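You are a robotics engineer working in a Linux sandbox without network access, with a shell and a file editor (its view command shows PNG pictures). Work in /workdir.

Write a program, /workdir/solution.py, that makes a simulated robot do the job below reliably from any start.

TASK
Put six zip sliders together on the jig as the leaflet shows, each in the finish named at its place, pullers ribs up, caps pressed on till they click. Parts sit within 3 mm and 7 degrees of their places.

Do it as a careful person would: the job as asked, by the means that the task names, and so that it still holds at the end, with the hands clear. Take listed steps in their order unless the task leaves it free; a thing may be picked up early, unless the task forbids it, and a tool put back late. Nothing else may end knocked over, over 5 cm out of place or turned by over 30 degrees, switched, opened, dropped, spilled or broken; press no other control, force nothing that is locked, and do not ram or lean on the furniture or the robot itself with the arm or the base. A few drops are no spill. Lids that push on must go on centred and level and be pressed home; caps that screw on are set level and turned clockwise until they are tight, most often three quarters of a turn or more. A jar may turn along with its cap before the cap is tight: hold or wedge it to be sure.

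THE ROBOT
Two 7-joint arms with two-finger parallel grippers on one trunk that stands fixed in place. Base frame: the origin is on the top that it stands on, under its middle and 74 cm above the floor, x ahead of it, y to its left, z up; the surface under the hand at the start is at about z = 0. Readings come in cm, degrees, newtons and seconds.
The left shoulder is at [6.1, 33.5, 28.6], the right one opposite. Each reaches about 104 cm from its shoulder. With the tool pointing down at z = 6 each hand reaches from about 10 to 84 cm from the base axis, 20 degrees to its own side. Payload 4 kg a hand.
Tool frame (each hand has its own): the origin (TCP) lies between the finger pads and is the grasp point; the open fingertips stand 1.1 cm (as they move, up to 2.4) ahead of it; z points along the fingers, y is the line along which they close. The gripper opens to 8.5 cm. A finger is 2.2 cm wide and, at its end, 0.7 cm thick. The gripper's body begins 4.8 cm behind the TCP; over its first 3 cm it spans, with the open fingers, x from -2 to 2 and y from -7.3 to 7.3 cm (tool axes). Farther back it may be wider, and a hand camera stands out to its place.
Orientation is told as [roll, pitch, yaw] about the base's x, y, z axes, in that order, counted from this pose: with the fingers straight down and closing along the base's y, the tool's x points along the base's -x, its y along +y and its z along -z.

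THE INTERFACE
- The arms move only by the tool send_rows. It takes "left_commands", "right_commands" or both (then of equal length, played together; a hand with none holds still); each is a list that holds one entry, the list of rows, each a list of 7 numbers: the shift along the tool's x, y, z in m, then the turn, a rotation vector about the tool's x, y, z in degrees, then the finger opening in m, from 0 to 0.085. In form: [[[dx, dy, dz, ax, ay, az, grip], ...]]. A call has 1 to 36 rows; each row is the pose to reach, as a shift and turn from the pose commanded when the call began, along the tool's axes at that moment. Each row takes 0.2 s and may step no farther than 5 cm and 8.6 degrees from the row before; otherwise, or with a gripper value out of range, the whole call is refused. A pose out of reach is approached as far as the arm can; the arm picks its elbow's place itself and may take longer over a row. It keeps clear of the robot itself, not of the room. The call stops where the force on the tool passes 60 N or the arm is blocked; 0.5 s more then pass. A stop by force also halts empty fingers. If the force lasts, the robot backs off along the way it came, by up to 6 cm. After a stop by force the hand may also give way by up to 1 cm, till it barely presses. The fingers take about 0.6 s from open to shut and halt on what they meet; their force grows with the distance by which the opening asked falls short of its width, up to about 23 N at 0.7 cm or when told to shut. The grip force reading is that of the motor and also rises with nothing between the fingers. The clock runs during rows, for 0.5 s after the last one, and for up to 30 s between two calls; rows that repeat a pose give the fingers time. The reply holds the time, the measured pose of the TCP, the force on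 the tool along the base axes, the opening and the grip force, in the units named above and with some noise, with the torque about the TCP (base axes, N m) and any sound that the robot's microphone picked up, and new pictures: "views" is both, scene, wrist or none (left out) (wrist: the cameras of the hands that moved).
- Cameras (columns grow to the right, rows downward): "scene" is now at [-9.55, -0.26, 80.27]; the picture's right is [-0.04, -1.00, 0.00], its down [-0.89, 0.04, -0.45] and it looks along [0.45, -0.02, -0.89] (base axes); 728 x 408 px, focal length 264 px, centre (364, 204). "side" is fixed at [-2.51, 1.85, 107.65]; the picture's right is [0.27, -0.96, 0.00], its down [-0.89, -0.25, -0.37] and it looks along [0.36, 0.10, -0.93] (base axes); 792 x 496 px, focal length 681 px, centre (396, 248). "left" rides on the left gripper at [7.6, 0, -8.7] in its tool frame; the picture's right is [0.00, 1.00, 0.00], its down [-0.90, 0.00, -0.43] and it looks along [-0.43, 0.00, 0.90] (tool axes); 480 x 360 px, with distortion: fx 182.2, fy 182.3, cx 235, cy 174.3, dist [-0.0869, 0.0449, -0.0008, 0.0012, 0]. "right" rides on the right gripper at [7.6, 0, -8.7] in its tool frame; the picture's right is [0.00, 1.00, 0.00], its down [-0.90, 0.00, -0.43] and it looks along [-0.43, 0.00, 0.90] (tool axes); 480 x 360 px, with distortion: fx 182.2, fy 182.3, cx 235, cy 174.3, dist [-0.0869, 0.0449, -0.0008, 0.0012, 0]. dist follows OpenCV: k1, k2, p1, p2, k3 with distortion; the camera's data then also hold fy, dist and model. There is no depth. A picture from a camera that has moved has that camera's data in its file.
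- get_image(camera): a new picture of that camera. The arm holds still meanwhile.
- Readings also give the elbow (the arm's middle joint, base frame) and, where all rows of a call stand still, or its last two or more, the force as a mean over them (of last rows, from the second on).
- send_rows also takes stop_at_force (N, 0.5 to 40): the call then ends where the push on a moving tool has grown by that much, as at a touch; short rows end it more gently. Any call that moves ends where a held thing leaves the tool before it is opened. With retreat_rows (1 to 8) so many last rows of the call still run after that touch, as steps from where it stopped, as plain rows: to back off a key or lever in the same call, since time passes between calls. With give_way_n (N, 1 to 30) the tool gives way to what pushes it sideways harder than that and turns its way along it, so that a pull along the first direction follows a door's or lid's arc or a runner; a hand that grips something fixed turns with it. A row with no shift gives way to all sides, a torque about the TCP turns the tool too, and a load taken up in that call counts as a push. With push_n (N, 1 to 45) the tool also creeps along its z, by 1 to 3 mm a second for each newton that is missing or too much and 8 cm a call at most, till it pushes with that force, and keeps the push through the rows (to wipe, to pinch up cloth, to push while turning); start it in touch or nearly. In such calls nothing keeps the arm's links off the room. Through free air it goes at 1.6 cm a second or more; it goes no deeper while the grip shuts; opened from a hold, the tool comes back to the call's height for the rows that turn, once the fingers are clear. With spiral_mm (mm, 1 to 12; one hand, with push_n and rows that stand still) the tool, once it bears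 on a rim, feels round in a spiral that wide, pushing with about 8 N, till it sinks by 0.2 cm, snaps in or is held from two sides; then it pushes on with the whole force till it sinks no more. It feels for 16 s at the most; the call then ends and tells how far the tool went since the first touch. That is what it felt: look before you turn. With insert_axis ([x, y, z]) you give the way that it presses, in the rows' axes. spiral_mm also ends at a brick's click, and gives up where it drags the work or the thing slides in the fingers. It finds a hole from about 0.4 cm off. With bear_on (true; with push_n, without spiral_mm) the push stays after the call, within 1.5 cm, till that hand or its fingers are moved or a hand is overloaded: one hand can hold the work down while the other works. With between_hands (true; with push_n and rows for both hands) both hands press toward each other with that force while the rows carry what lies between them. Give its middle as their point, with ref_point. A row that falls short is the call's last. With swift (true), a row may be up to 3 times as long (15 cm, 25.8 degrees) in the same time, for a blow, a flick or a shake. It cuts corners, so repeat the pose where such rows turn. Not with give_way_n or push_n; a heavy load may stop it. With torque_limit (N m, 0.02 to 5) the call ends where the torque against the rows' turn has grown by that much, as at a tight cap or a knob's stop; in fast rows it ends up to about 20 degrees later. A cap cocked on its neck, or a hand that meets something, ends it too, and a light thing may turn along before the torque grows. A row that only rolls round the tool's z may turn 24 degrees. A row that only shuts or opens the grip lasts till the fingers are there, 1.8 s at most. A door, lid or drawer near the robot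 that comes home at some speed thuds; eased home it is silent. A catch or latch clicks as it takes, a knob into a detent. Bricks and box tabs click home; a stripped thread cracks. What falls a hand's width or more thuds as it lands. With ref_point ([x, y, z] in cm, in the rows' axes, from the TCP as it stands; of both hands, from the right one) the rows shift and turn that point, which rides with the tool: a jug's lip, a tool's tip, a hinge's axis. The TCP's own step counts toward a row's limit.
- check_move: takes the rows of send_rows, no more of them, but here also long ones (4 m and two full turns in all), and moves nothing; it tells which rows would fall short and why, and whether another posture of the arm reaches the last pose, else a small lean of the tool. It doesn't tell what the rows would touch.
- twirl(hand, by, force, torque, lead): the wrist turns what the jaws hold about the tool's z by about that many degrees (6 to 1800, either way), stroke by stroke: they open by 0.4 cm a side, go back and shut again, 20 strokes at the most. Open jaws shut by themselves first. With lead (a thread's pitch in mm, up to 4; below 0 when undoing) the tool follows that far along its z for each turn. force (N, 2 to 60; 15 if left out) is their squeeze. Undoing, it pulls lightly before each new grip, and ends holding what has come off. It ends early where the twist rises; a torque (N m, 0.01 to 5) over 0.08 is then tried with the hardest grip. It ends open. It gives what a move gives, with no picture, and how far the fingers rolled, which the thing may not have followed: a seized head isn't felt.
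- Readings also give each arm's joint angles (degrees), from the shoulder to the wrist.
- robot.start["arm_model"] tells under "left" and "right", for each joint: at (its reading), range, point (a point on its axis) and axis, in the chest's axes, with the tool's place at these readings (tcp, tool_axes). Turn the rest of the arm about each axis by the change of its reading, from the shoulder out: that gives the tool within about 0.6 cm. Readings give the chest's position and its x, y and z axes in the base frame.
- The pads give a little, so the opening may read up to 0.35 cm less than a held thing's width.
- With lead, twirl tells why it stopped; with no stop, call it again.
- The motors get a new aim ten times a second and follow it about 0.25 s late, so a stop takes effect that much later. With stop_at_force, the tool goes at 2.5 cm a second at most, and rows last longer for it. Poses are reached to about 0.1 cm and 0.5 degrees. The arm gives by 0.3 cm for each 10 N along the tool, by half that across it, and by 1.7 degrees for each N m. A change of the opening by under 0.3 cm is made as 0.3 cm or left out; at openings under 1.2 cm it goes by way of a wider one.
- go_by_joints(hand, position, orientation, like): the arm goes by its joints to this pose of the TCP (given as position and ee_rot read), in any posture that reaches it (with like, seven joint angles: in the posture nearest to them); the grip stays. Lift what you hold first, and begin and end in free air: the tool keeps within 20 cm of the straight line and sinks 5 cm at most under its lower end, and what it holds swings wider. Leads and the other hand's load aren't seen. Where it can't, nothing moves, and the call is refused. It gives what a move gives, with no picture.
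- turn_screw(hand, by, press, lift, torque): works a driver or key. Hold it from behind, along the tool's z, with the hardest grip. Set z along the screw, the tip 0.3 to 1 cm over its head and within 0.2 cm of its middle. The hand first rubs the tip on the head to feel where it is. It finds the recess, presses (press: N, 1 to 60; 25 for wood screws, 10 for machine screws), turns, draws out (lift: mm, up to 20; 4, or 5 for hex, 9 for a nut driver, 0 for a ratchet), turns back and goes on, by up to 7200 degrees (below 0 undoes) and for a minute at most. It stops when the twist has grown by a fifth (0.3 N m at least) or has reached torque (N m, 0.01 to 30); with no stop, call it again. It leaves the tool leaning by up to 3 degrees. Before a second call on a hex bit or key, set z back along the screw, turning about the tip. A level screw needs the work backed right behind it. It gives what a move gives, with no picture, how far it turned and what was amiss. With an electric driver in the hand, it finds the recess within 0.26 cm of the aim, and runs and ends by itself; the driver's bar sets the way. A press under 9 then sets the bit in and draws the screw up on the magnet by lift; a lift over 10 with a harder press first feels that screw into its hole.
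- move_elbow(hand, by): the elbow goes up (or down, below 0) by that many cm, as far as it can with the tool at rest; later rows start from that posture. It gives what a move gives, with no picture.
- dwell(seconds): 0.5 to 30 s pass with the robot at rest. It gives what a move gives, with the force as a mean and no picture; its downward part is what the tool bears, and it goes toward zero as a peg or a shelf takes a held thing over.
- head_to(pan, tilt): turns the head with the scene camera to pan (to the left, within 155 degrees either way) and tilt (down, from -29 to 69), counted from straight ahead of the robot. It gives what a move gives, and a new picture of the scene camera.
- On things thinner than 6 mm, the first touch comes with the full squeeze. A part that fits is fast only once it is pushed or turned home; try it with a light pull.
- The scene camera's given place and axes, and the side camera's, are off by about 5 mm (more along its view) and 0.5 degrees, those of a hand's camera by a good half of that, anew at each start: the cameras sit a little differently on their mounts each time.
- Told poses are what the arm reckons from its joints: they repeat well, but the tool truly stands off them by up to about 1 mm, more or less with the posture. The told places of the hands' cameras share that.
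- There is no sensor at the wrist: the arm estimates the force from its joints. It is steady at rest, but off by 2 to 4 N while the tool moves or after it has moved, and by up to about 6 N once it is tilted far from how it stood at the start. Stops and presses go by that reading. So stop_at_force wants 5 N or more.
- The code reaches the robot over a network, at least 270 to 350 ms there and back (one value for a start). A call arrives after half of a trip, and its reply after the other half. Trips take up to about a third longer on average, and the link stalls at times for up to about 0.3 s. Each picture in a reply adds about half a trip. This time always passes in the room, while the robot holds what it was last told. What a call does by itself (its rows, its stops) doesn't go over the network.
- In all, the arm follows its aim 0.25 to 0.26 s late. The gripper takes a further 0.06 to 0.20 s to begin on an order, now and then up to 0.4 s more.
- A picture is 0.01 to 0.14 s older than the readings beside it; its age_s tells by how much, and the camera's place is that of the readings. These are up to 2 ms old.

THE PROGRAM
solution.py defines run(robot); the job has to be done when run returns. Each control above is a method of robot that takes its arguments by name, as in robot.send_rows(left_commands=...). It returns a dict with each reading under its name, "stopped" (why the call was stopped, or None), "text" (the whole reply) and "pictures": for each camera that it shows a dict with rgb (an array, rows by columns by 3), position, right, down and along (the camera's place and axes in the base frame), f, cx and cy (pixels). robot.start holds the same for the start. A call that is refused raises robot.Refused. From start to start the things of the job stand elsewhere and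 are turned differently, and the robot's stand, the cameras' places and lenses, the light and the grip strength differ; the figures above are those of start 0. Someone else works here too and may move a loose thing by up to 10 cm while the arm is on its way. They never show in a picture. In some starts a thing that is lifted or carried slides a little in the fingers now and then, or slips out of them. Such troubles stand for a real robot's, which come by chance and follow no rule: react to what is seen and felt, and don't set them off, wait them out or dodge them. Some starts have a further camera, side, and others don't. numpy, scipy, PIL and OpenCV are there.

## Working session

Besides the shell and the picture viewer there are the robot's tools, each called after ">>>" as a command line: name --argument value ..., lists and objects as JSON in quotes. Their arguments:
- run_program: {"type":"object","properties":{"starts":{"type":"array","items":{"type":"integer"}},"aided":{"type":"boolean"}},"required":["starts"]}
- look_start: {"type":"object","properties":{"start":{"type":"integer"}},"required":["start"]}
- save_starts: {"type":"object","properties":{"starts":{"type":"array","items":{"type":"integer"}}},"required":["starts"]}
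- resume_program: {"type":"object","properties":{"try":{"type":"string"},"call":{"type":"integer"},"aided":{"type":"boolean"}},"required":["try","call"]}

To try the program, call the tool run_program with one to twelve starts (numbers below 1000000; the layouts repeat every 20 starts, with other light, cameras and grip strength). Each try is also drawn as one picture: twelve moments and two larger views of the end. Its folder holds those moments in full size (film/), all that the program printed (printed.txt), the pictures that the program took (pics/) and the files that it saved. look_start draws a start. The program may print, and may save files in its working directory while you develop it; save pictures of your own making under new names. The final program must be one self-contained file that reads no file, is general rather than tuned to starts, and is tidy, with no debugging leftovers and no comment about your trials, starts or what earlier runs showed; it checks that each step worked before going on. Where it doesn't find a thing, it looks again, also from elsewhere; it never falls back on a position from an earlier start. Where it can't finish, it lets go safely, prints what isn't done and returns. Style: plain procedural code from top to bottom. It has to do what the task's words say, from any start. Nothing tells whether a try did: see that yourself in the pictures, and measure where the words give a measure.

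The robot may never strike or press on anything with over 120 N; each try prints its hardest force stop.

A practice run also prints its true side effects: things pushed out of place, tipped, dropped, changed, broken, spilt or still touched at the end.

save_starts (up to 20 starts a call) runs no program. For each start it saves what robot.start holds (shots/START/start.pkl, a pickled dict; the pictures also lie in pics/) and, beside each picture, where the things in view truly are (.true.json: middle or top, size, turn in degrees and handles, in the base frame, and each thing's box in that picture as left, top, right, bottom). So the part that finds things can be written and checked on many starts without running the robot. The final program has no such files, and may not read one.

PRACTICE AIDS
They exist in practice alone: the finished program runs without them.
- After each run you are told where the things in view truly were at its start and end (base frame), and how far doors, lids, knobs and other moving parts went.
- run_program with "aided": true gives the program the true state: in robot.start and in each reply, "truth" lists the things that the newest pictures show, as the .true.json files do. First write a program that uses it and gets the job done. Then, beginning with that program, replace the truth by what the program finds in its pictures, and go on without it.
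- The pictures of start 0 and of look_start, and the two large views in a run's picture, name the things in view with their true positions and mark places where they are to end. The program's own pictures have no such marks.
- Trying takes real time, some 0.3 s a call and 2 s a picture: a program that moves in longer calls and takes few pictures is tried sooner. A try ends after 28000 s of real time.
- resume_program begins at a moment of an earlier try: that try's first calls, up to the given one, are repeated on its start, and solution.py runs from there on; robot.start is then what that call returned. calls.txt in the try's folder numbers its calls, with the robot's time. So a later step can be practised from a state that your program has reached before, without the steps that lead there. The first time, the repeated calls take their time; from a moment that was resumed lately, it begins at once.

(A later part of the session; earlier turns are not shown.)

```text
  jig share [0.62 0.41 0.34]
  examine p177 [36.8, -4.8] None
  examine p177 [39.4, -4.8] None
  examine p177 [38.6, -2.9] None
  examine p177 [36.8, -2.2] black puller [33.76, 0.64, 3.37] y-1 t12 LEAN s2.5 tr0.7 [0.46, 0.3, 0.35] [0.1, -0.7] T[b [-0.06, 0.16, -0.17] y-1 t0]
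END t 1125.3 calls 424 pictures 178 cpu 85 MB 329
Traceback (most recent call last):
  File "solution.py", line 1666, in run
    assemble(job)
    ~~~~~~~~^^^^^
  File "solution.py", line 1650, in assemble
    work_on(job, place, kind)
    ~~~~~~~^^^^^^^^^^^^^^^^^^
  File "solution.py", line 1587, in work_on
    fit_on(job, part, plan, place)
    ~~~~~~^^^^^^^^^^^^^^^^^^^^^^^^
  File "solution.py", line 1526, in fit_on
    if not take(job, part, plan) or not {"body": slide_body, "puller": lay_puller, "cap": set_cap}[part.kind](job, part, plan, place):
                                        ~~~~~~~~~~~~~~~~~~~~~~~~~~~~~~~~~~~~~~~~~~~~~~~~~~~~~~~~~~~~~~~~~~~~~^^^^^^^^^^^^^^^^^^^^^^^^
  File "solution.py", line 1440, in lay_puller
    if not carry(job, plan, shifted(seat, z=1.3) @ part.grip):
           ~~~~~^^^^^^^^^^^^^^^^^^^^^^^^^^^^^^^^^^^^^^^^^^^^^
  File "solution.py", line 1366, in carry
    if not still_held(job, plan, way):
           ~~~~~~~~~~^^^^^^^^^^^^^^^^
  File "solution.py", line 1343, in still_held
    lose(job, part, apply(at, undo(part.grip, SHAPES[part.kind].middle)))
    ~~~~^^^^^^^^^^^^^^^^^^^^^^^^^^^^^^^^^^^^^^^^^^^^^^^^^^^^^^^^^^^^^^^^^
  File "solution.py", line 1008, in lose
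    doubts += examine(job, [spot + (x, y, 0) for x, y in [(0, 0), *2.6 * COMPASS]], 0.0, 1)
              ~~~~~~~^^^^^^^^^^^^^^^^^^^^^^^^^^^^^^^^^^^^^^^^^^^^^^^^^^^^^^^^^^^^^^^^^^^^^^
  File "solution.py", line 979, in examine
    again += [middle_of(found)] * (apart(middle_of(found), spots[0]) > 2.5)
             ~~~~~~~~~~~~~~~~~~~^~~~~~~~~~~~~~~~~~~~~~~~~~~~~~~~~~~~~~~~~~~
TypeError: can't multiply sequence by non-int of type 'numpy.bool'

start 98: the program ran to its end; ended at 2087 s after 790 calls; force stops 0; side effects: none; picture: runs/026_start98/film.png
truly, at the start (base frame, cm): gold slider body middle [43.2, 27.2, 1.7], turned 49.0 degrees; gold slider puller middle [39.5, 11.2, 1.9], turned -93.0 degrees; black slider body middle [23.2, 34.9, 1.7], turned 99.0 degrees; black slider puller middle [39.5, -9.6, 1.9], turned -92.0 degrees; silver slider body middle [41.2, 34.0, 1.7], turned -37.0 degrees; silver slider puller middle [39.5, 16.6, 1.9], turned -88.0 degrees; black slider body middle [30.9, 27.4, 1.7], turned 118.0 degrees; black slider puller middle [39.5, 6.1, 1.9], turned -89.0 degrees; silver slider body middle [17.7, 26.7, 1.7], turned -71.0 degrees; silver slider puller middle [39.5, -4.2, 1.9], turned -87.0 degrees; gold slider body middle [30.2, 37.3, 1.4], turned 109.0 degrees; gold slider puller middle [39.5, 0.9, 1.9], turned -91.0 degrees; gold slider cap middle [34.6, -21.2, 1.3], turned 65.0 degrees; black slider cap middle [17.4, -26.0, 1.3], turned 14.0 degrees; silver slider cap middle [26.7, -25.4, 1.3], turned 86.0 degrees; black slider cap middle [25.8, -16.9, 1.3], turned 112.0 degrees
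truly, at the end (base frame, cm): gold slider body middle [26.0, 17.5, 2.7], turned -90.0 degrees; gold slider puller middle [28.6, 17.5, 3.2], turned -90.0 degrees; black slider body middle [26.0, 0.7, 2.7], turned -90.0 degrees; black slider puller middle [28.7, 12.0, 3.2], turned -91.0 degrees; silver slider body middle [26.0, -4.9, 2.7], turned -89.0 degrees; silver slider puller middle [28.7, -4.9, 3.2], turned -89.0 degrees; black slider body middle [26.0, 11.9, 2.7], turned -90.0 degrees; black slider puller middle [28.7, 0.7, 3.2], turned -89.0 degrees; silver slider body middle [26.0, 6.3, 2.7], turned -90.0 degrees; silver slider puller middle [28.6, 6.4, 3.2], turned -90.0 degrees; gold slider body middle [26.0, -10.5, 2.7], turned -90.0 degrees; gold slider puller middle [28.7, -10.4, 3.2], turned -90.0 degrees; gold slider cap middle [25.7, -10.5, 3.4], turned -91.0 degrees; black slider cap middle [25.7, 0.7, 3.4], turned -91.0 degrees; silver slider cap middle [25.8, 6.3, 3.4], turned 91.0 degrees; black slider cap middle [25.7, 11.9, 3.4], turned 90.0 degrees
heard: snap']
  press 0.70: 0.00 c702 [25.66, 6.32, 6.21] F [-3.4, -4.6, 17.9] w 0.0 SNAP
PLAN t1874 c703 3 black cap [17.34, -25.97, 1.31] y103 t0 left w0.9 o2.5 cost 3.3 lean 0 FIT
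  check 0.03 [0.68]
  shut c709 [17.35, -26.0, 3.52] F [1.2, 2.3, 0.7] w 0.93 
  set (0, 0) 0.47 c715 [25.65, 0.69, 6.08] F [-1.0, 1.5, 12.0] w 0.93 
  press 0.30: 0.14 c720 [25.8, 0.73, 6.35] F [1.3, 2.0, 12.0] w 0.0 
  !! call 721 ['heard: snap']
  press 0.70: 0.01 c721 [25.8, 0.75, 6.22] F [-0.4, 3.7, 18.9] w 0.0 SNAP
PLAN t1919 c722 4 silver cap [14.79, -13.99, 0.39] y75 t0 left w2.1 o3.7 cost 17.2 lean 0 stop [22.22, -2.05, 2.34] y-30 t0
  check 0.11 [0.72]
  !! call 726 left [14.22, -13.87, 3.14] aim [14.2, -13.8, 2.6] stopped in row 3 (left hand): the force on the tool changed by as much []
  again p281 [14.8, -14.0] silver cap [14.72, -13.95, 0.4] y74 t0 flat s3.1 tr1.7 [0.64, 0.6, 0.62] [0.1, 0.3] 
PLAN t1945 c732 4 silver cap [14.72, -13.95, 0.4] y74 t0 left w2.1 o2.7 cost 16.8 lean 0 stop [22.22, -2.05, 2.34] y-150 t0
  check 0.05 [0.51]
  shut c736 [14.13, -13.78, 2.57] F [0.8, 0.4, 1.9] w 2.09 
  put down c740 [22.55, -2.62, 4.51] F [-0.4, 1.2, 1.6] w 2.09 
  again p285 [22.3, -2.1] silver cap [22.28, -2.1, 2.31] y31 t0 flat s3.3 tr1.7 [0.44, 0.63, 0.46] [0.1, 0.4] 
PLAN t1977 c745 4 silver cap [22.28, -2.1, 2.31] y31 t0 left w0.9 o2.0 cost 1.9 lean 0 FIT
  check 0.02 [0.57]
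  shut c750 [22.28, -2.12, 4.55] F [1.1, 1.0, 1.9] w 0.93 
  set (0, 0) 0.12 c756 [25.72, -4.9, 5.76] F [0.4, 1.4, 5.3] w 0.93 
  press 0.30: 0.13 c761 [25.68, -4.89, 6.34] F [1.2, 3.6, 11.3] w 0.0 
  !! call 762 ['heard: snap']
  press 0.70: -0.00 c762 [25.68, -4.88, 6.21] F [-0.5, 4.3, 18.3] w 0.0 SNAP
PLAN t2015 c763 5 gold cap [34.58, -21.19, 1.29] y155 t0 right w0.9 o2.5 cost 2.4 lean 0 FIT
  by joints left [23.0, 20.5, 55.6, 107.2, -19.0, 62.4, 19.6]
  holder [-0.03 -0.03 -0.  ] [0.37 0.47 0.23]
  seat p289 body [-0.05, -0.06, 0.0] [-0.0, -0.0, -1.0] s5.6 [0.64, 0.88, 0.69] T[g [-0.07, 0.01, 0.0] y1 t0]
  seat p289 puller [-0.01, 0.02, -0.0] [-1.3, 2.2, -0.9] s8.4 [0.7, 0.64, 0.6] T[g [0.01, 0.03, 0.06] y0 t0]
  check 0.06 [0.68]
  shut c774 [34.59, -21.15, 3.49] F [0.9, -2.3, 0.9] w 0.93 
  set (0, 0) 0.09 c781 [25.79, -10.5, 5.69] F [0.7, -1.3, 3.9] w 0.93 
  press 0.30: 0.12 c786 [25.89, -10.45, 6.33] F [0.3, -1.4, 13.3] w 0.0 
  !! call 787 ['heard: snap']
  press 0.70: -0.02 c787 [25.9, -10.46, 6.19] F [-1.8, -3.2, 21.7] w 0.0 SNAP
END t 2078.0 calls 788 pictures 291 cpu 101 MB 406

start 89: the program crashed; ended at 2222 s after 809 calls; force stops 0; side effects: none; picture: runs/026_start89/film.png
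truly, at the start (base frame, cm): gold slider body middle [29.5, 21.1, 1.7], turned -78.0 degrees; gold slider puller middle [39.5, 6.2, 1.9], turned -93.0 degrees; black slider body middle [26.6, 37.3, 0.8], turned 172.0 degrees; black slider puller middle [39.5, -14.6, 1.9], turned -92.0 degrees; silver slider body middle [43.1, 22.2, 1.7], turned -168.0 degrees; silver slider puller middle [39.5, 11.6, 1.9], turned -88.0 degrees; black slider body middle [14.2, 18.1, 1.1], turned 88.0 degrees; black slider puller middle [39.5, 1.1, 1.9], turned -89.0 degrees; silver slider body middle [20.9, 20.3, 1.7], turned -132.0 degrees; silver slider puller middle [39.5, -9.2, 1.9], turned -87.0 degrees; gold slider body middle [30.0, 32.1, 1.5], turned -6.0 degrees; gold slider puller middle [39.5, -4.1, 1.9], turned -91.0 degrees; gold slider cap middle [37.0, -24.1, 1.3], turned -83.0 degrees; black slider cap middle [14.8, -30.6, 0.5], turned 25.0 degrees; silver slider cap middle [30.9, -26.2, 1.3], turned 15.0 degrees; black slider cap middle [26.0, -21.2, 1.3], turned -176.0 degrees
truly, at the end (base frame, cm): gold slider body middle [26.0, 12.5, 2.7], turned -89.0 degrees; gold slider puller middle [28.5, 12.5, 3.4], turned 90.0 degrees; black slider body middle [26.0, 6.9, 2.7], turned -90.0 degrees; black slider puller middle [28.7, 6.9, 3.2], turned -90.0 degrees; silver slider body middle [26.1, 1.3, 2.7], turned -90.0 degrees; silver slider puller middle [39.5, 11.6, 1.9], turned -88.0 degrees; black slider body middle [26.0, -4.3, 2.7], turned -90.0 degrees; black slider puller middle [28.6, 12.5, 3.2], turned -88.0 degrees; silver slider body middle [26.1, -9.8, 2.7], turned -90.0 degrees; silver slider puller middle [28.6, 1.3, 3.2], turned -90.0 degrees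; gold slider body middle [26.0, -15.5, 2.7], turned -89.0 degrees; gold slider puller middle [38.7, 10.3, 2.1], turned 89.0 degrees; gold slider cap middle [25.8, 12.5, 3.6], turned 91.0 degrees; black slider cap middle [14.8, -30.6, 0.5], turned 25.0 degrees; silver slider cap middle [30.9, -26.2, 1.3], turned 15.0 degrees; black slider cap middle [26.0, -21.2, 1.3], turned -176.0 degrees
ller [0.04, 0.01, 0.0] [0.4, 0.5, -0.7] s7.8 [0.57, 0.59, 0.5] T[b [-0.01, -0.03, 0.06] y0 t0]
  holder [0.04 0.12 0.  ] [0.5  0.44 0.59]
  seat p339 body [-0.0, -0.07, -0.0] [0.0, -0.0, -0.5] s4.5 [0.65, 0.64, 0.54] T[b [-0.07, -0.03, 0.0] y0 t0]
PLAN t2081 c767 2 silver puller [39.5, -9.14, 1.9] y3 t0 left w1.7 o3.3 cost 6.6 lean 15 FIT
  check 0.03 [0.79]
  shut c771 [39.94, -9.16, 4.19] F [-0.4, 0.1, 0.2] w 1.68 
  laid c775 [29.05, 1.31, 5.49] F [-0.4, -1.1, 1.7] w 1.68 
  seat p343 puller [0.04, -0.04, 0.0] [-0.1, 0.1, -0.3] s10.1 [0.69, 0.77, 0.66] T[s [-0.06, -0.02, 0.06] y0 t0]
  holder [0.01 0.04 0.  ] [0.52 0.52 0.52]
  seat p343 body [-0.0, 0.04, 0.0] [-0.0, -0.0, 1.0] s5.8 [0.74, 0.5, 0.82] T[s [0.05, -0.06, 0.0] y0 t0]
  examine p356 [38.6, -16.7] None
  examine p356 [41.8, -16.7] None
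  examine p359 [25.3, -18.3] None
  examine p359 [28.1, -18.3] None
  seat p359 puller [-0.15, -0.05, -0.0] [0.7, -1.0, -1.2] s1.2 [0.25, 0.29, 0.35] 
  examine p359 [28.1, -15.5] None
  examine p362 [25.3, -12.7] None
  examine p362 [28.1, -12.7] None
  seat p362 puller [0.35, -0.09, 0.21] [1.5, -1.2, -4.1] s0.7 [0.24, 0.32, 0.29] 
  examine p362 [28.1, -9.9] None
  examine p365 [25.3, -7.1] None
  examine p365 [28.1, -7.1] None
  examine p368 [25.3, -1.5] None
  examine p368 [28.1, -1.5] silver puller [28.63, 1.18, 3.64] y1 t0 flat s3.0 tr0.7 [0.54, 0.26, 0.27] [0.0, 0.5] T[s [-0.03, 0.12, -0.44] y0 t0]
END t 2222.1 calls 809 pictures 369 cpu 188 MB 478
Traceback (most recent call last):
  File "solution.py", line 1666, in run
    assemble(job)
    ~~~~~~~~^^^^^
  File "solution.py", line 1650, in assemble
    work_on(job, place, kind)
    ~~~~~~~^^^^^^^^^^^^^^^^^^
  File "solution.py", line 1558, in work_on
    take_stock(job, survey(job))
    ~~~~~~~~~~^^^^^^^^^^^^^^^^^^
  File "solution.py", line 993, in take_stock
    doubts += examine(job, [spot for _, spot in spots], 0.35, 12 if job.rounds else 6)
              ~~~~~~~^^^^^^^^^^^^^^^^^^^^^^^^^^^^^^^^^^^^^^^^^^^^^^^^^^^^^^^^^^^^^^^^^
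  File "solution.py", line 979, in examine
    again += [middle_of(found)] * (apart(middle_of(found), spots[0]) > 2.5)
             ~~~~~~~~~~~~~~~~~~~^~~~~~~~~~~~~~~~~~~~~~~~~~~~~~~~~~~~~~~~~~~
TypeError: can't multiply sequence by non-int of type 'numpy.bool'
```

```bash
cd /workdir; ls; wc -c src/*; cat src/a_head.py src/b_see.py src/c_find.py
```

```text
__pycache__
bench
bench.pkl
bench2.pkl
bm0.py
bm1.py
bm2.py
bm3.py
bm4.py
bm5.py
bm6.py
bm7.py
build.py
cal_body.py
cal_jig.py
cal_post.py
cal_pul.py
caplies0.pkl
caplies1.pkl
dev.py
dev2.py
devlog.py
dv.py
e0.py
e1.py
e10.py
e11.py
e12.py
e13.py
e14.py
e2.py
e3.py
e4.py
e5.py
e6.py
e7.py
e8.py
e9.py
ed.py
geo.py
ident.pkl
jigfit.pkl
jigs.pkl
lib0.py
lv.py
m1.py
m2.py
mkb.py
mkres.py
mont.py
mounts.pkl
partpos.pkl
pics
runs
shots
solution.py
src
src_v1
src_v2
src_v3
src_v4
start0
stress.py
t1.py
t10.py
t11.py
t12.py
t13.py
t14.py
t15.py
t16.py
t17.py
t18.py
t19.py
t2.py
t20.py
t21.py
t22.py
t23.py
t24.py
t25.py
t26.py
t27.py
t28.py
t29.py
t3.py
t30.py
t31.py
t32.py
t4.py
t5.py
t6.py
t7.py
t8.py
t9.py
truth.py
v
x1.py
x2.py
 7440 src/a_head.py
 8305 src/b_see.py
 4183 src/c_find.py
16822 src/d_parts.py
11964 src/e_move.py
 5095 src/f_stock.py
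12677 src/g_plan.py
16710 src/h_work.py
 3870 src/z_run.py
87066 total
"""Puts six zip sliders together on the jig, in the order that the leaflet shows.

Lengths are in cm and angles in degrees. A pose is a 4 x 4 matrix in the base frame.
The jig's frame lies on its plate, at the holders' stops, with x along the holders.
The board's frame is where the jig's was at first; the plate can slide on the board.
A part's frame lies on its underside, with x the way it points on the jig.
"""
import math
from contextlib import suppress
from itertools import permutations, product
from types import SimpleNamespace

import cv2
import numpy as np
from scipy import ndimage
from scipy.spatial.transform import Rotation

HANDS = ("left", "right")
DOWN = np.diag([-1.0, 1.0, -1.0])
CAMERA_AT = np.array([7.6, 0.0, -8.7])
CAMERA_AXES = np.array([[0.0, 1.0, 0.0], [-0.9031, 0.0, -0.4294], [-0.4294, 0.0, 0.9031]]).T

BOARD_TOP, RAIL_TOP, PLATE_TOP = 0.9, 1.8, 1.9
BOARD = (-11.75, 17.2, -32.95, 32.95)
PLATE = (-8.95, 4.35, -17.05, 17.05)
RAILS = [(x - 0.28, x + 0.28, -14.9, 14.9) for x in (10.45, 13.85)]
HOLDER_YS = 5.6 * (2.5 - np.arange(6))
KINDS = ("body", "puller", "cap")
SEAT = {"body": (-1.75, 0.0, 0.0), "puller": (0.875, 0.0, 1.1), "cap": (-1.99, 0.0, 1.1)}
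LABEL_X, LANE_X, RACK_X = -8.05, -5.6, 11.9
CELL = 0.05
TIME_ALLOWED = 2700


# ---------------------------------------------------------------- geometry

def frame(position=(0, 0, 0), axes=np.eye(3)):
    pose = np.eye(4)
    pose[:3, :3], pose[:3, 3] = axes, position
    return pose


def turn(x=0.0, y=0.0, z=0.0):
    return Rotation.from_rotvec([x, y, z], degrees=True).as_matrix()


def apply(pose, points):
    return np.asarray(points, float) @ pose[:3, :3].T + pose[:3, 3]


def undo(pose, points):
    return (np.asarray(points, float) - pose[:3, 3]) @ pose[:3, :3]


def apply_all(poses, points):
    return poses[:, None, :3, 3] + points @ poses[:, :3, :3].transpose(0, 2, 1)


def shifted(pose, x=0.0, y=0.0, z=0.0):
    return frame((x, y, z)) @ pose


def unit(vectors):
    return vectors / np.maximum(np.linalg.norm(vectors, axis=-1, keepdims=True), 1e-9)


def wrap(angle):
    return (angle + 180.0) % 360.0 - 180.0


def heading(vector):
    return np.degrees(np.arctan2(vector[1], vector[0]))


def angle_between(a, b):
    return np.degrees(np.arccos(np.clip(np.dot(unit(np.asarray(a)), unit(np.asarray(b))), -1, 1)))


def apart(a, b):
    """Distance between two points, seen from above."""
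    return np.hypot(a[0] - b[0], a[1] - b[1])


def box_corners(xs, ys, zs):
    return np.array(list(product(xs, ys, zs)), float)


# ---------------------------------------------------------------- shapes

def rect(x0, x1, y0, y1):
    return np.array([(x0, y0), (x1, y0), (x1, y1), (x0, y1)], float)


def mirrored(half):
    half = np.array(half, float)
    return np.vstack([half * (1, -1), half[::-1]])


def along_line(a, b, spacing):
    count = max(1, round(np.linalg.norm(b - a) / spacing))
    return a + (np.arange(count)[:, None] + 0.5) / count * (b - a)


def inside(shape, points):
    cells = ((points - shape.low) / CELL).astype(int)
    return shape.filled.take(np.ravel_multi_index(tuple(np.moveaxis(cells, -1, 0)), shape.filled.shape, mode="clip"))


def solid(slabs, spacing=0.2):
    """A shape made of slabs (bottom, top, outline, holes...): its voxels and points along its edges."""
    blocks = [np.array([(x, y, z) for x, y in outline for z in (z0, z1)]) for z0, z1, outline, *_ in slabs]
    corners = np.vstack(blocks)
    low, high = corners.min(0), corners.max(0)
    shape = SimpleNamespace(low=low - 4 * CELL, middle=(low + high) / 2, size=high - low, blocks=blocks)
    shape.filled = np.zeros(np.ceil(shape.size / CELL + 8).astype(int), bool)
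    edges = []
    for z0, z1, *rings in slabs:
        layer = np.zeros(4 * np.array(shape.filled.shape[:2]), np.uint8)
        cv2.fillPoly(layer, [np.round((ring - shape.low[:2])[:, ::-1] / CELL * 4).astype(np.int32) for ring in rings], 1)
        first, last = np.round((np.array([z0, z1]) - shape.low[2]) / CELL).astype(int)
        shape.filled[layer[2::4, 2::4] > 0, first:last] = True
        for ring in rings:
            for before, a, b in zip(np.roll(ring, 1, 0), ring, np.roll(ring, -1, 0)):
                edges += [(np.append(a, z), np.append(b, z)) for z in (z0, z1)]
                if angle_between(a - before, b - a) > 60:
                    edges.append((np.append(a, z0), np.append(a, z1)))
    points, tangents = [], []
    for a, b in edges:
        line, tangent = along_line(a, b, spacing), unit(b - a)
        across = np.array([1.0, 0, 0]) if tangent[2] else np.cross(tangent, (0, 0, 1))
        around = [0.06 * (i * across + j * np.cross(tangent, across)) for i, j in product((-1, 1), repeat=2)]
        real = inside(shape, line[:, None] + around).sum(1) % 2 == 1
        points += list(line[real])
        tangents += [(b - a) / len(line)] * real.sum()
    shape.points, shape.tangents = np.array(points), np.array(tangents)
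    return shape


def holder_slabs(y):
    return [(0.33, 0.77, rect(-2.25, 0.0, y - 0.6, y + 0.6)), (0.0, 0.77, rect(0.0, 2.2, y - 0.74, y + 0.74)),
            (0.0, 1.1, rect(2.2, 3.6, y - 1.2, y + 1.2)),
            (1.1, 1.55, rect(2.2, 3.6, y - 1.2, y - 1.0)), (1.1, 1.55, rect(2.2, 3.6, y + 1.0, y + 1.2))]


BODY_OUTLINE = mirrored([(-1.7, 0.68), (-1.3, 1.04), (-0.9, 1.17), (-0.5, 1.12), (-0.1, 1.0), (0.3, 0.87), (1.7, 0.86)])
PULLER_OUTLINE = mirrored([(-3.0, 0.85), (2.4, 0.85), (2.75, 0.77), (3.0, 0.46)])
PULLER_WINDOW = rect(-2.73, -1.6, -0.595, 0.595)
CAP_OUTLINE = rect(-1.0, 1.0, -0.41, 0.41)
SHAPES = {
    "body": solid([(0.0, 0.27, BODY_OUTLINE), (0.84, 1.1, BODY_OUTLINE), (0.27, 0.84, rect(-1.62, -0.7, -0.31, 0.31)),
                   (0.27, 0.84, rect(0.31, 1.7, 0.72, 0.86)), (0.27, 0.84, rect(0.31, 1.7, -0.86, -0.72)),
                   (1.1, 1.6, rect(-1.08, -0.56, -0.245, 0.245)), (1.1, 1.6, rect(0.085, 0.605, -0.245, 0.245))]),
    "puller": solid([(0.0, 0.28, PULLER_OUTLINE, PULLER_WINDOW, rect(2.33, 2.56, -0.34, 0.34))]),
    "cap": solid([(0.65, 0.8, CAP_OUTLINE), (0.41, 0.65, CAP_OUTLINE, rect(-0.86, 0.86, -0.27, 0.27))]
                 + [(0.0, 0.41, rect(*xs, *ys)) for xs in ((-1.0, -0.31), (0.31, 1.0)) for ys in ((-0.41, -0.27), (0.27, 0.41))]
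                 + [(0.0, 0.41, rect(*xs, -0.3, 0.3)) for xs in ((-1.0, -0.86), (0.86, 1.0))], 0.15),
}
HOLDERS = solid([slab for y in (-5.6, 0, 5.6) for slab in holder_slabs(y)], 0.25)
JIG = solid([(-1.0, 0.0, rect(*PLATE))] + [slab for y in HOLDER_YS for slab in holder_slabs(y)], 0.35)


def tip_depth(opening):
    """How far the fingertips stand ahead of the TCP."""
    return np.sqrt(5.7 ** 2 - (opening / 2 - 0.63) ** 2) - 3.285


def wire(paths, spacing):
    """A shape that is only lines, and hides nothing."""
    lines = [along_line(a, b, spacing) for path in map(np.array, paths) for a, b in zip(path, path[1:])]
    return SimpleNamespace(points=np.vstack(lines), tangents=np.vstack([np.gradient(line, axis=0) for line in lines]),
                           middle=np.zeros(3), low=np.zeros(3), filled=np.zeros((1, 1, 1), bool))


OPEN_PADS = wire([np.array(path) * (1, side, 1) for side in (1, -1) for path in (
    [(-1.09, 4.26, -1.4), (-1.09, 4.26, 1.08), (0.85, 4.26, 1.08), (0.85, 5.07, 1.08), (0.85, 5.07, 0.4)],
    [(0.85, 4.56, 1.08), (0.85, 4.56, -2.41), (0.85, 5.07, -2.41)])], 0.15)
LEAFLET = wire([[(23.3, -21, 5.7), (19.2, -21, -1.2), (19.2, 21, -1.2), (23.3, 21, 5.7)]], 0.4)


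# ---------------------------------------------------------------- pictures

CONTRASTS = np.array([[40, 40, 40], [185, -185, 0], [120, 120, -240]], np.float32)
BLOOM = 0.012  # blur draws an edge toward its dark side, by this many pixels for each unit of contrast


def project(view, points):
    local = undo(view.pose, points)
    return local[..., :2] / np.maximum(local[..., 2:], 0.5) * view.focal + view.centre


def paint(view, mask, points, value):
    """Fills the outline that these points have in the picture."""
    hull = cv2.convexHull(np.round(8 * project(view, points)).astype(np.int32))
    cv2.fillConvexPoly(mask, hull, value, shift=3)


def sample(image, pixels):
    pixels = pixels.astype(np.float32)
    values = cv2.remap(image, pixels.reshape(-1, pixels.shape[-2], 2), None, cv2.INTER_LINEAR)
    return values.reshape(pixels.shape[:-1] + image.shape[2:])


def gradients(image):
    return [cv2.Scharr(image, -1, dx, 1 - dx) / 32 for dx in (1, 0)]


def make_view(picture, tool, mount, opening):
    """A hand camera's picture without distortion, with its gradients and the part that the hand leaves free."""
    view = SimpleNamespace(pose=tool @ mount, focal=picture["f"], centre=np.array([picture["cx"], picture["cy"]]))
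    lens = np.array([[picture["f"], 0, picture["cx"]], [0, picture["fy"], picture["cy"]], [0, 0, 1]])
    straight = lens.copy()
    straight[1, 1] = picture["f"]
    size = picture["rgb"].shape[1::-1]
    source = cv2.initUndistortRectifyMap(lens, np.array(picture["dist"]), None, straight, size, cv2.CV_32FC2)[0]
    view.rgb = cv2.remap(picture["rgb"], source, None, cv2.INTER_CUBIC, borderMode=cv2.BORDER_REPLICATE)
    view.grey = cv2.GaussianBlur(view.rgb.mean(2, dtype=np.float32), (0, 0), 0.7)
    view.du, view.dv = gradients(cv2.GaussianBlur(np.log(view.rgb + np.float32(20)) @ CONTRASTS.T, (0, 0), 0.7))
    view.grain = 1.0 + 1.8 * np.median(np.linalg.norm(view.du, axis=2))
    view.free = ((source > 3) & (source < np.array(size) - 4)).all(2).astype(np.float32)
    tip, half = tip_depth(opening), opening / 2
    blocks = [box_corners((-3.9, 3.9), (-7.5, 7.5), (-9.5, -7.0)), box_corners((-2.1, 2.1), (-7.5, 7.5), (-7.0, -4.6))]
    for side in (-1, 1):
        blocks += [box_corners((-1.2, 1.2), (side * (half - 0.1), side * (half + 0.9)), (tip - 3.9, tip + 0.1)),
                   box_corners((-1.0, 1.0), (side * (half + 0.7), side * (half + 1.7)), (tip - 3.9, tip - 0.6)),
                   np.vstack([box_corners((-1.6, 1.6), (side * half, side * (half + 3.4)), [tip - 3.2]),
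                              box_corners((-2.1, 2.1), (side * 0.4, side * 7.6), [-5.5])])]
    for block in blocks:
        paint(view, view.free, apply(tool, block), 0)
    return view


# ---------------------------------------------------------------- fitting shapes to pictures

def in_sight(shape, pose, view, hides, anywhere=False):
    """The edge points of a shape that a view shows, with what each one counts for."""
    points, eye = apply(pose, shape.points), view.pose[:3, 3]
    pixels = project(view, points)
    free = np.flatnonzero((sample(view.free, pixels) > 0.9) | anywhere)
    toward = unit(eye - points[free])[:, None] * np.geomspace(0.12, 4.0, 22)[:, None]
    local = toward @ pose[:3, :3]
    clear = ~inside(shape, shape.points[free, None] + local).any(1)
    clear[clear] = ~hides(points[free[clear], None] + toward[clear])
    seen = free[clear]
    outline = ~inside(shape, shape.points[seen, None] - local[clear, 1:]).any(1)
    strokes = project(view, points[seen] + shape.tangents[seen] @ pose[:3, :3].T) - pixels[seen]
    lengths, ways = np.linalg.norm(strokes, axis=1), unit(strokes)
    normals = ways[:, ::-1] * (1, -1)
    along, across, parallel = (a.astype(np.float32) @ b.T.astype(np.float32) for a, b in ((ways, pixels[seen]), (normals, pixels[seen]), (ways, ways)))
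    along = 1 - np.abs(along - along.diagonal()[:, None]) / np.maximum(lengths, 0.1).astype(np.float32)
    across = 1 - np.square((across - across.diagonal()[:, None]) / 2.1)
    crowd = (np.maximum(along, 0) * np.maximum(across, 0) * np.square(np.square(parallel))).sum(1)
    return SimpleNamespace(seen=seen, weights=lengths / np.maximum(crowd, 1), outline=outline, normals=normals)


def nearest_edges(view, pixels, normals, reach):
    """For each point, the offset along its normal of the picture's best edge, and how good that edge is (0 to 1)."""
    offsets = np.arange(-2.4 * reach - 0.6, 2.4 * reach + 0.9, 0.6)
    spots = pixels[:, None] + offsets[:, None] * normals[:, None]
    aside = normals[:, None, ::-1] * (2, -2)
    du, dv = (sum(sample(image, spots + k * aside) for k in (-1, 0, 1)) / 3 for image in (view.du, view.dv))
    nu, nv = normals[:, 0, None, None], normals[:, 1, None, None]
    rise = du * nu + dv * nv
    across, along = np.linalg.norm(rise, axis=2), np.linalg.norm(du * nv - dv * nu, axis=2)
    left, mid, right = across[:, :-2], across[:, 1:-1], across[:, 2:]
    where = offsets[1:-1] + 0.3 * np.clip((right - left) / np.maximum(2 * mid - left - right, 1e-6), -1, 1)
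    where = where + np.clip(BLOOM * rise[:, 1:-1, 0], -1, 1)
    strength = np.maximum(mid - 1.3 * along[:, 1:-1], 0) * (mid >= left) * (mid >= right)
    merit = strength / (strength + view.grain) * np.exp(-0.5 * (where / reach) ** 2)
    best = np.arange(len(merit)), merit.argmax(1)
    return where[best], merit[best]


def motion(arms):
    """How points move with a shift (cm) and a turn (degrees) about the place that their arms start from."""
    spins = np.radians(np.cross(np.eye(3), arms[:, None])).transpose(0, 2, 1)
    return np.concatenate([np.broadcast_to(np.eye(3), spins.shape), spins], axis=2)


def fit(shape, pose, views, slack, hides, reaches=(3.0, 2.0, 1.4, 1.0, 0.8), floor=None):
    """Moves a shape till its edges lie on those of the pictures.

    slack: how far it may go along and about the base's axes. floor: heights that it has to rest on.
    Gives its pose, a score to compare with other fits, and for each view the share of its outline that was found.
    """
    stiffness, moved = np.diag(1 / np.square(slack)), np.zeros(6)
    for reach in reaches:
        sights = [(view, in_sight(shape, pose, view, hides)) for view in views]
        for _ in range(2):
            middle = apply(pose, shape.middle)
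            matrix, pull = stiffness.copy(), -stiffness @ moved
            for view, sight in sights:
                if len(sight.seen):
                    points = apply(pose, shape.points[sight.seen])
                    pixels = project(view, points)
                    offsets, merit = nearest_edges(view, pixels, sight.normals, reach)
                    slope = np.column_stack([sight.normals, -((pixels - view.centre) * sight.normals).sum(1) / view.focal])
                    slope = slope @ view.pose[:3, :3].T * view.focal / undo(view.pose, points)[:, 2:]
                    rows = np.einsum("ni,nij->nj", slope, motion(points - middle))
                    weighted = rows.T * sight.weights * merit ** 2 * 0.5 / reach
                    matrix, pull = matrix + weighted @ rows, pull + weighted @ offsets
            if floor:
                points = apply(pose, shape.points)
                gaps = points[:, 2] - floor(points)
                row = motion(points[[gaps.argmin()]] - middle)[0, 2]
                matrix, pull = matrix + 60 * np.outer(row, row), pull - 60 * row * np.clip(gaps.min(), -0.3, 0.3)
            step = np.linalg.solve(matrix, pull)
            pose = frame(middle + step[:3], turn(*step[3:])) @ frame(-middle) @ pose
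            moved += step
    score, shares = 0.0, []
    for view in views:
        sight = in_sight(shape, pose, view, hides)
        if not sight.outline.any():
            shares.append(0.0)
            continue
        merit = nearest_edges(view, project(view, apply(pose, shape.points[sight.seen])), sight.normals, 0.9)[1]
        scale = np.linalg.norm(apply(pose, shape.middle) - view.pose[:3, 3]) / view.focal
        score += scale * sight.weights @ (merit - np.where(sight.outline, 0.3, 0.2))
        shares.append(np.average(merit[sight.outline], weights=sight.weights[sight.outline] + 1e-6))
    return SimpleNamespace(pose=pose, score=score, shares=shares)


def nothing(rays):
    return np.zeros(len(rays), bool)


# ---------------------------------------------------------------- the camera, the jig and its labels

def find_mount(pictures):
    """Where a camera truly sits on its hand, from the open pads in its pictures."""
    views = [make_view(picture, np.eye(4), frame(CAMERA_AT, CAMERA_AXES), 8.5) for picture in pictures]
    for view in views:
        view.free[:] = 1
    fits = [fit(OPEN_PADS, frame(start), views, (0.5, 0.5, 0.5, 0.01, 0.01, 0.01), nothing, (3, 2, 1.2, 0.8))
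            for start in product((-0.5, -0.17, 0.17, 0.5), (-0.4, 0, 0.4), (-0.4, 0, 0.4))]
    return frame(CAMERA_AT - max(fits, key=lambda found: found.score).pose[:3, 3], CAMERA_AXES)


def grid(xs, ys, z):
    return np.stack(np.broadcast_arrays(xs[:, None], ys, z), axis=-1)


def overhead(views, images, masks, points):
    """The weighted mean of what the views show at these points, and the weight behind it."""
    total, weight = 0.0, 0.0
    for view, image, mask in zip(views, images, masks):
        pixels = project(view, points)
        sight = view.pose[:3, 3] - points
        share = (sample(mask, pixels) > 0.9) * (sight[..., 2] / np.linalg.norm(sight, axis=-1)) ** 3
        total, weight = total + share * sample(image, pixels), weight + share
    return (total / np.maximum(weight, 1e-6)).astype(np.float32), weight


def fit_jig(pose, views):
    return fit(JIG, pose, views, (1, 1, 0.001, 0.001, 0.001, 2), nothing)


def find_jig(views):
    """The jig's pose, from its blue plate and its holders; None if it isn't seen."""
    points = grid(np.arange(8, 64, 0.2), np.arange(-55, 55, 0.2), PLATE_TOP)
    blues = [np.log((view.rgb[..., 2] + np.float32(8)) / (view.rgb[..., 0] + np.float32(8))) for view in views]
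    blue = overhead(views, blues, [view.free for view in views], points)[0]
    plate = cv2.morphologyEx((blue > np.percentile(blue, (50, 97)).mean()).astype(np.uint8), cv2.MORPH_OPEN, np.ones((5, 5)))
    outlines = cv2.findContours(plate, cv2.RETR_EXTERNAL, cv2.CHAIN_APPROX_SIMPLE)[0]
    if not outlines:
        return None
    corners = cv2.boxPoints(cv2.minAreaRect(max(outlines, key=cv2.contourArea)))[:, ::-1] * 0.2 + points[0, 0, :2]
    short = min(corners[1] - corners[0], corners[2] - corners[1], key=np.linalg.norm)
    pose = frame((*corners.mean(0), PLATE_TOP), turn(z=heading(short * np.sign(short[0])))) @ frame((-np.mean(PLATE[:2]), 0, 0))
    views = [view for view in views if apart(view.pose[:3, 3], pose[:3, 3]) < 32]
    found = max((fit_jig(shifted(pose, x, y), views) for x in (-0.5, 0, 0.5) for y in (-1, 0, 1)), key=lambda found: found.score)
    return found.pose if max(found.shares, default=0) > 0.5 else None


def find_leaflet(jig, views):
    """The leaflet's pose: it stands behind the board, but not always in the middle."""
    fits = [fit(LEAFLET, jig @ frame((0, y, 0)), views, (0.5, 0.5, 0.001, 0.001, 0.001, 0.1), nothing, (3, 1.5)) for y in np.arange(-14, 14, 0.5)]
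    return max(fits, key=lambda found: found.score).pose


def standard(patch):
    """Lettering cut to its bounds, at one size, with mean 0 and length 1."""
    rows, columns = np.flatnonzero(patch.mean(1) > 0.3 * patch.mean(1).max()), np.flatnonzero(patch.max(0) > 0.45 * patch.max())
    patch = cv2.resize(patch[rows[0]:rows[-1] + 1, columns[0]:columns[-1] + 1], (72, 16), interpolation=cv2.INTER_AREA)
    patch = cv2.GaussianBlur(patch, (0, 0), 1.0)
    return unit((patch - cv2.GaussianBlur(patch, (0, 0), 4.0)).ravel())


def read_label(jig, views, y):
    """The finish named in front of the holder at y."""
    points = apply(jig, grid(LABEL_X + np.arange(0.85, -0.75, -0.04), y + np.arange(2.7, -2.7, -0.04), 0.0))
    patch = overhead(views, [view.grey for view in views], [view.free for view in views], points)[0]
    seen = standard(np.maximum(patch - np.median(patch), 0))
    likeness = {}
    for word in ("gold", "silver", "black"):
        canvas = cv2.putText(np.zeros((90, 330), np.uint8), word.upper(), (10, 70), cv2.FONT_HERSHEY_SIMPLEX, 2.4, 255, 9)
        likeness[word] = seen @ standard(canvas.astype(np.float32))
    print(y, {k: round(float(v), 2) for k, v in likeness.items()})  #dev
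    return max(likeness, key=likeness.get)
```

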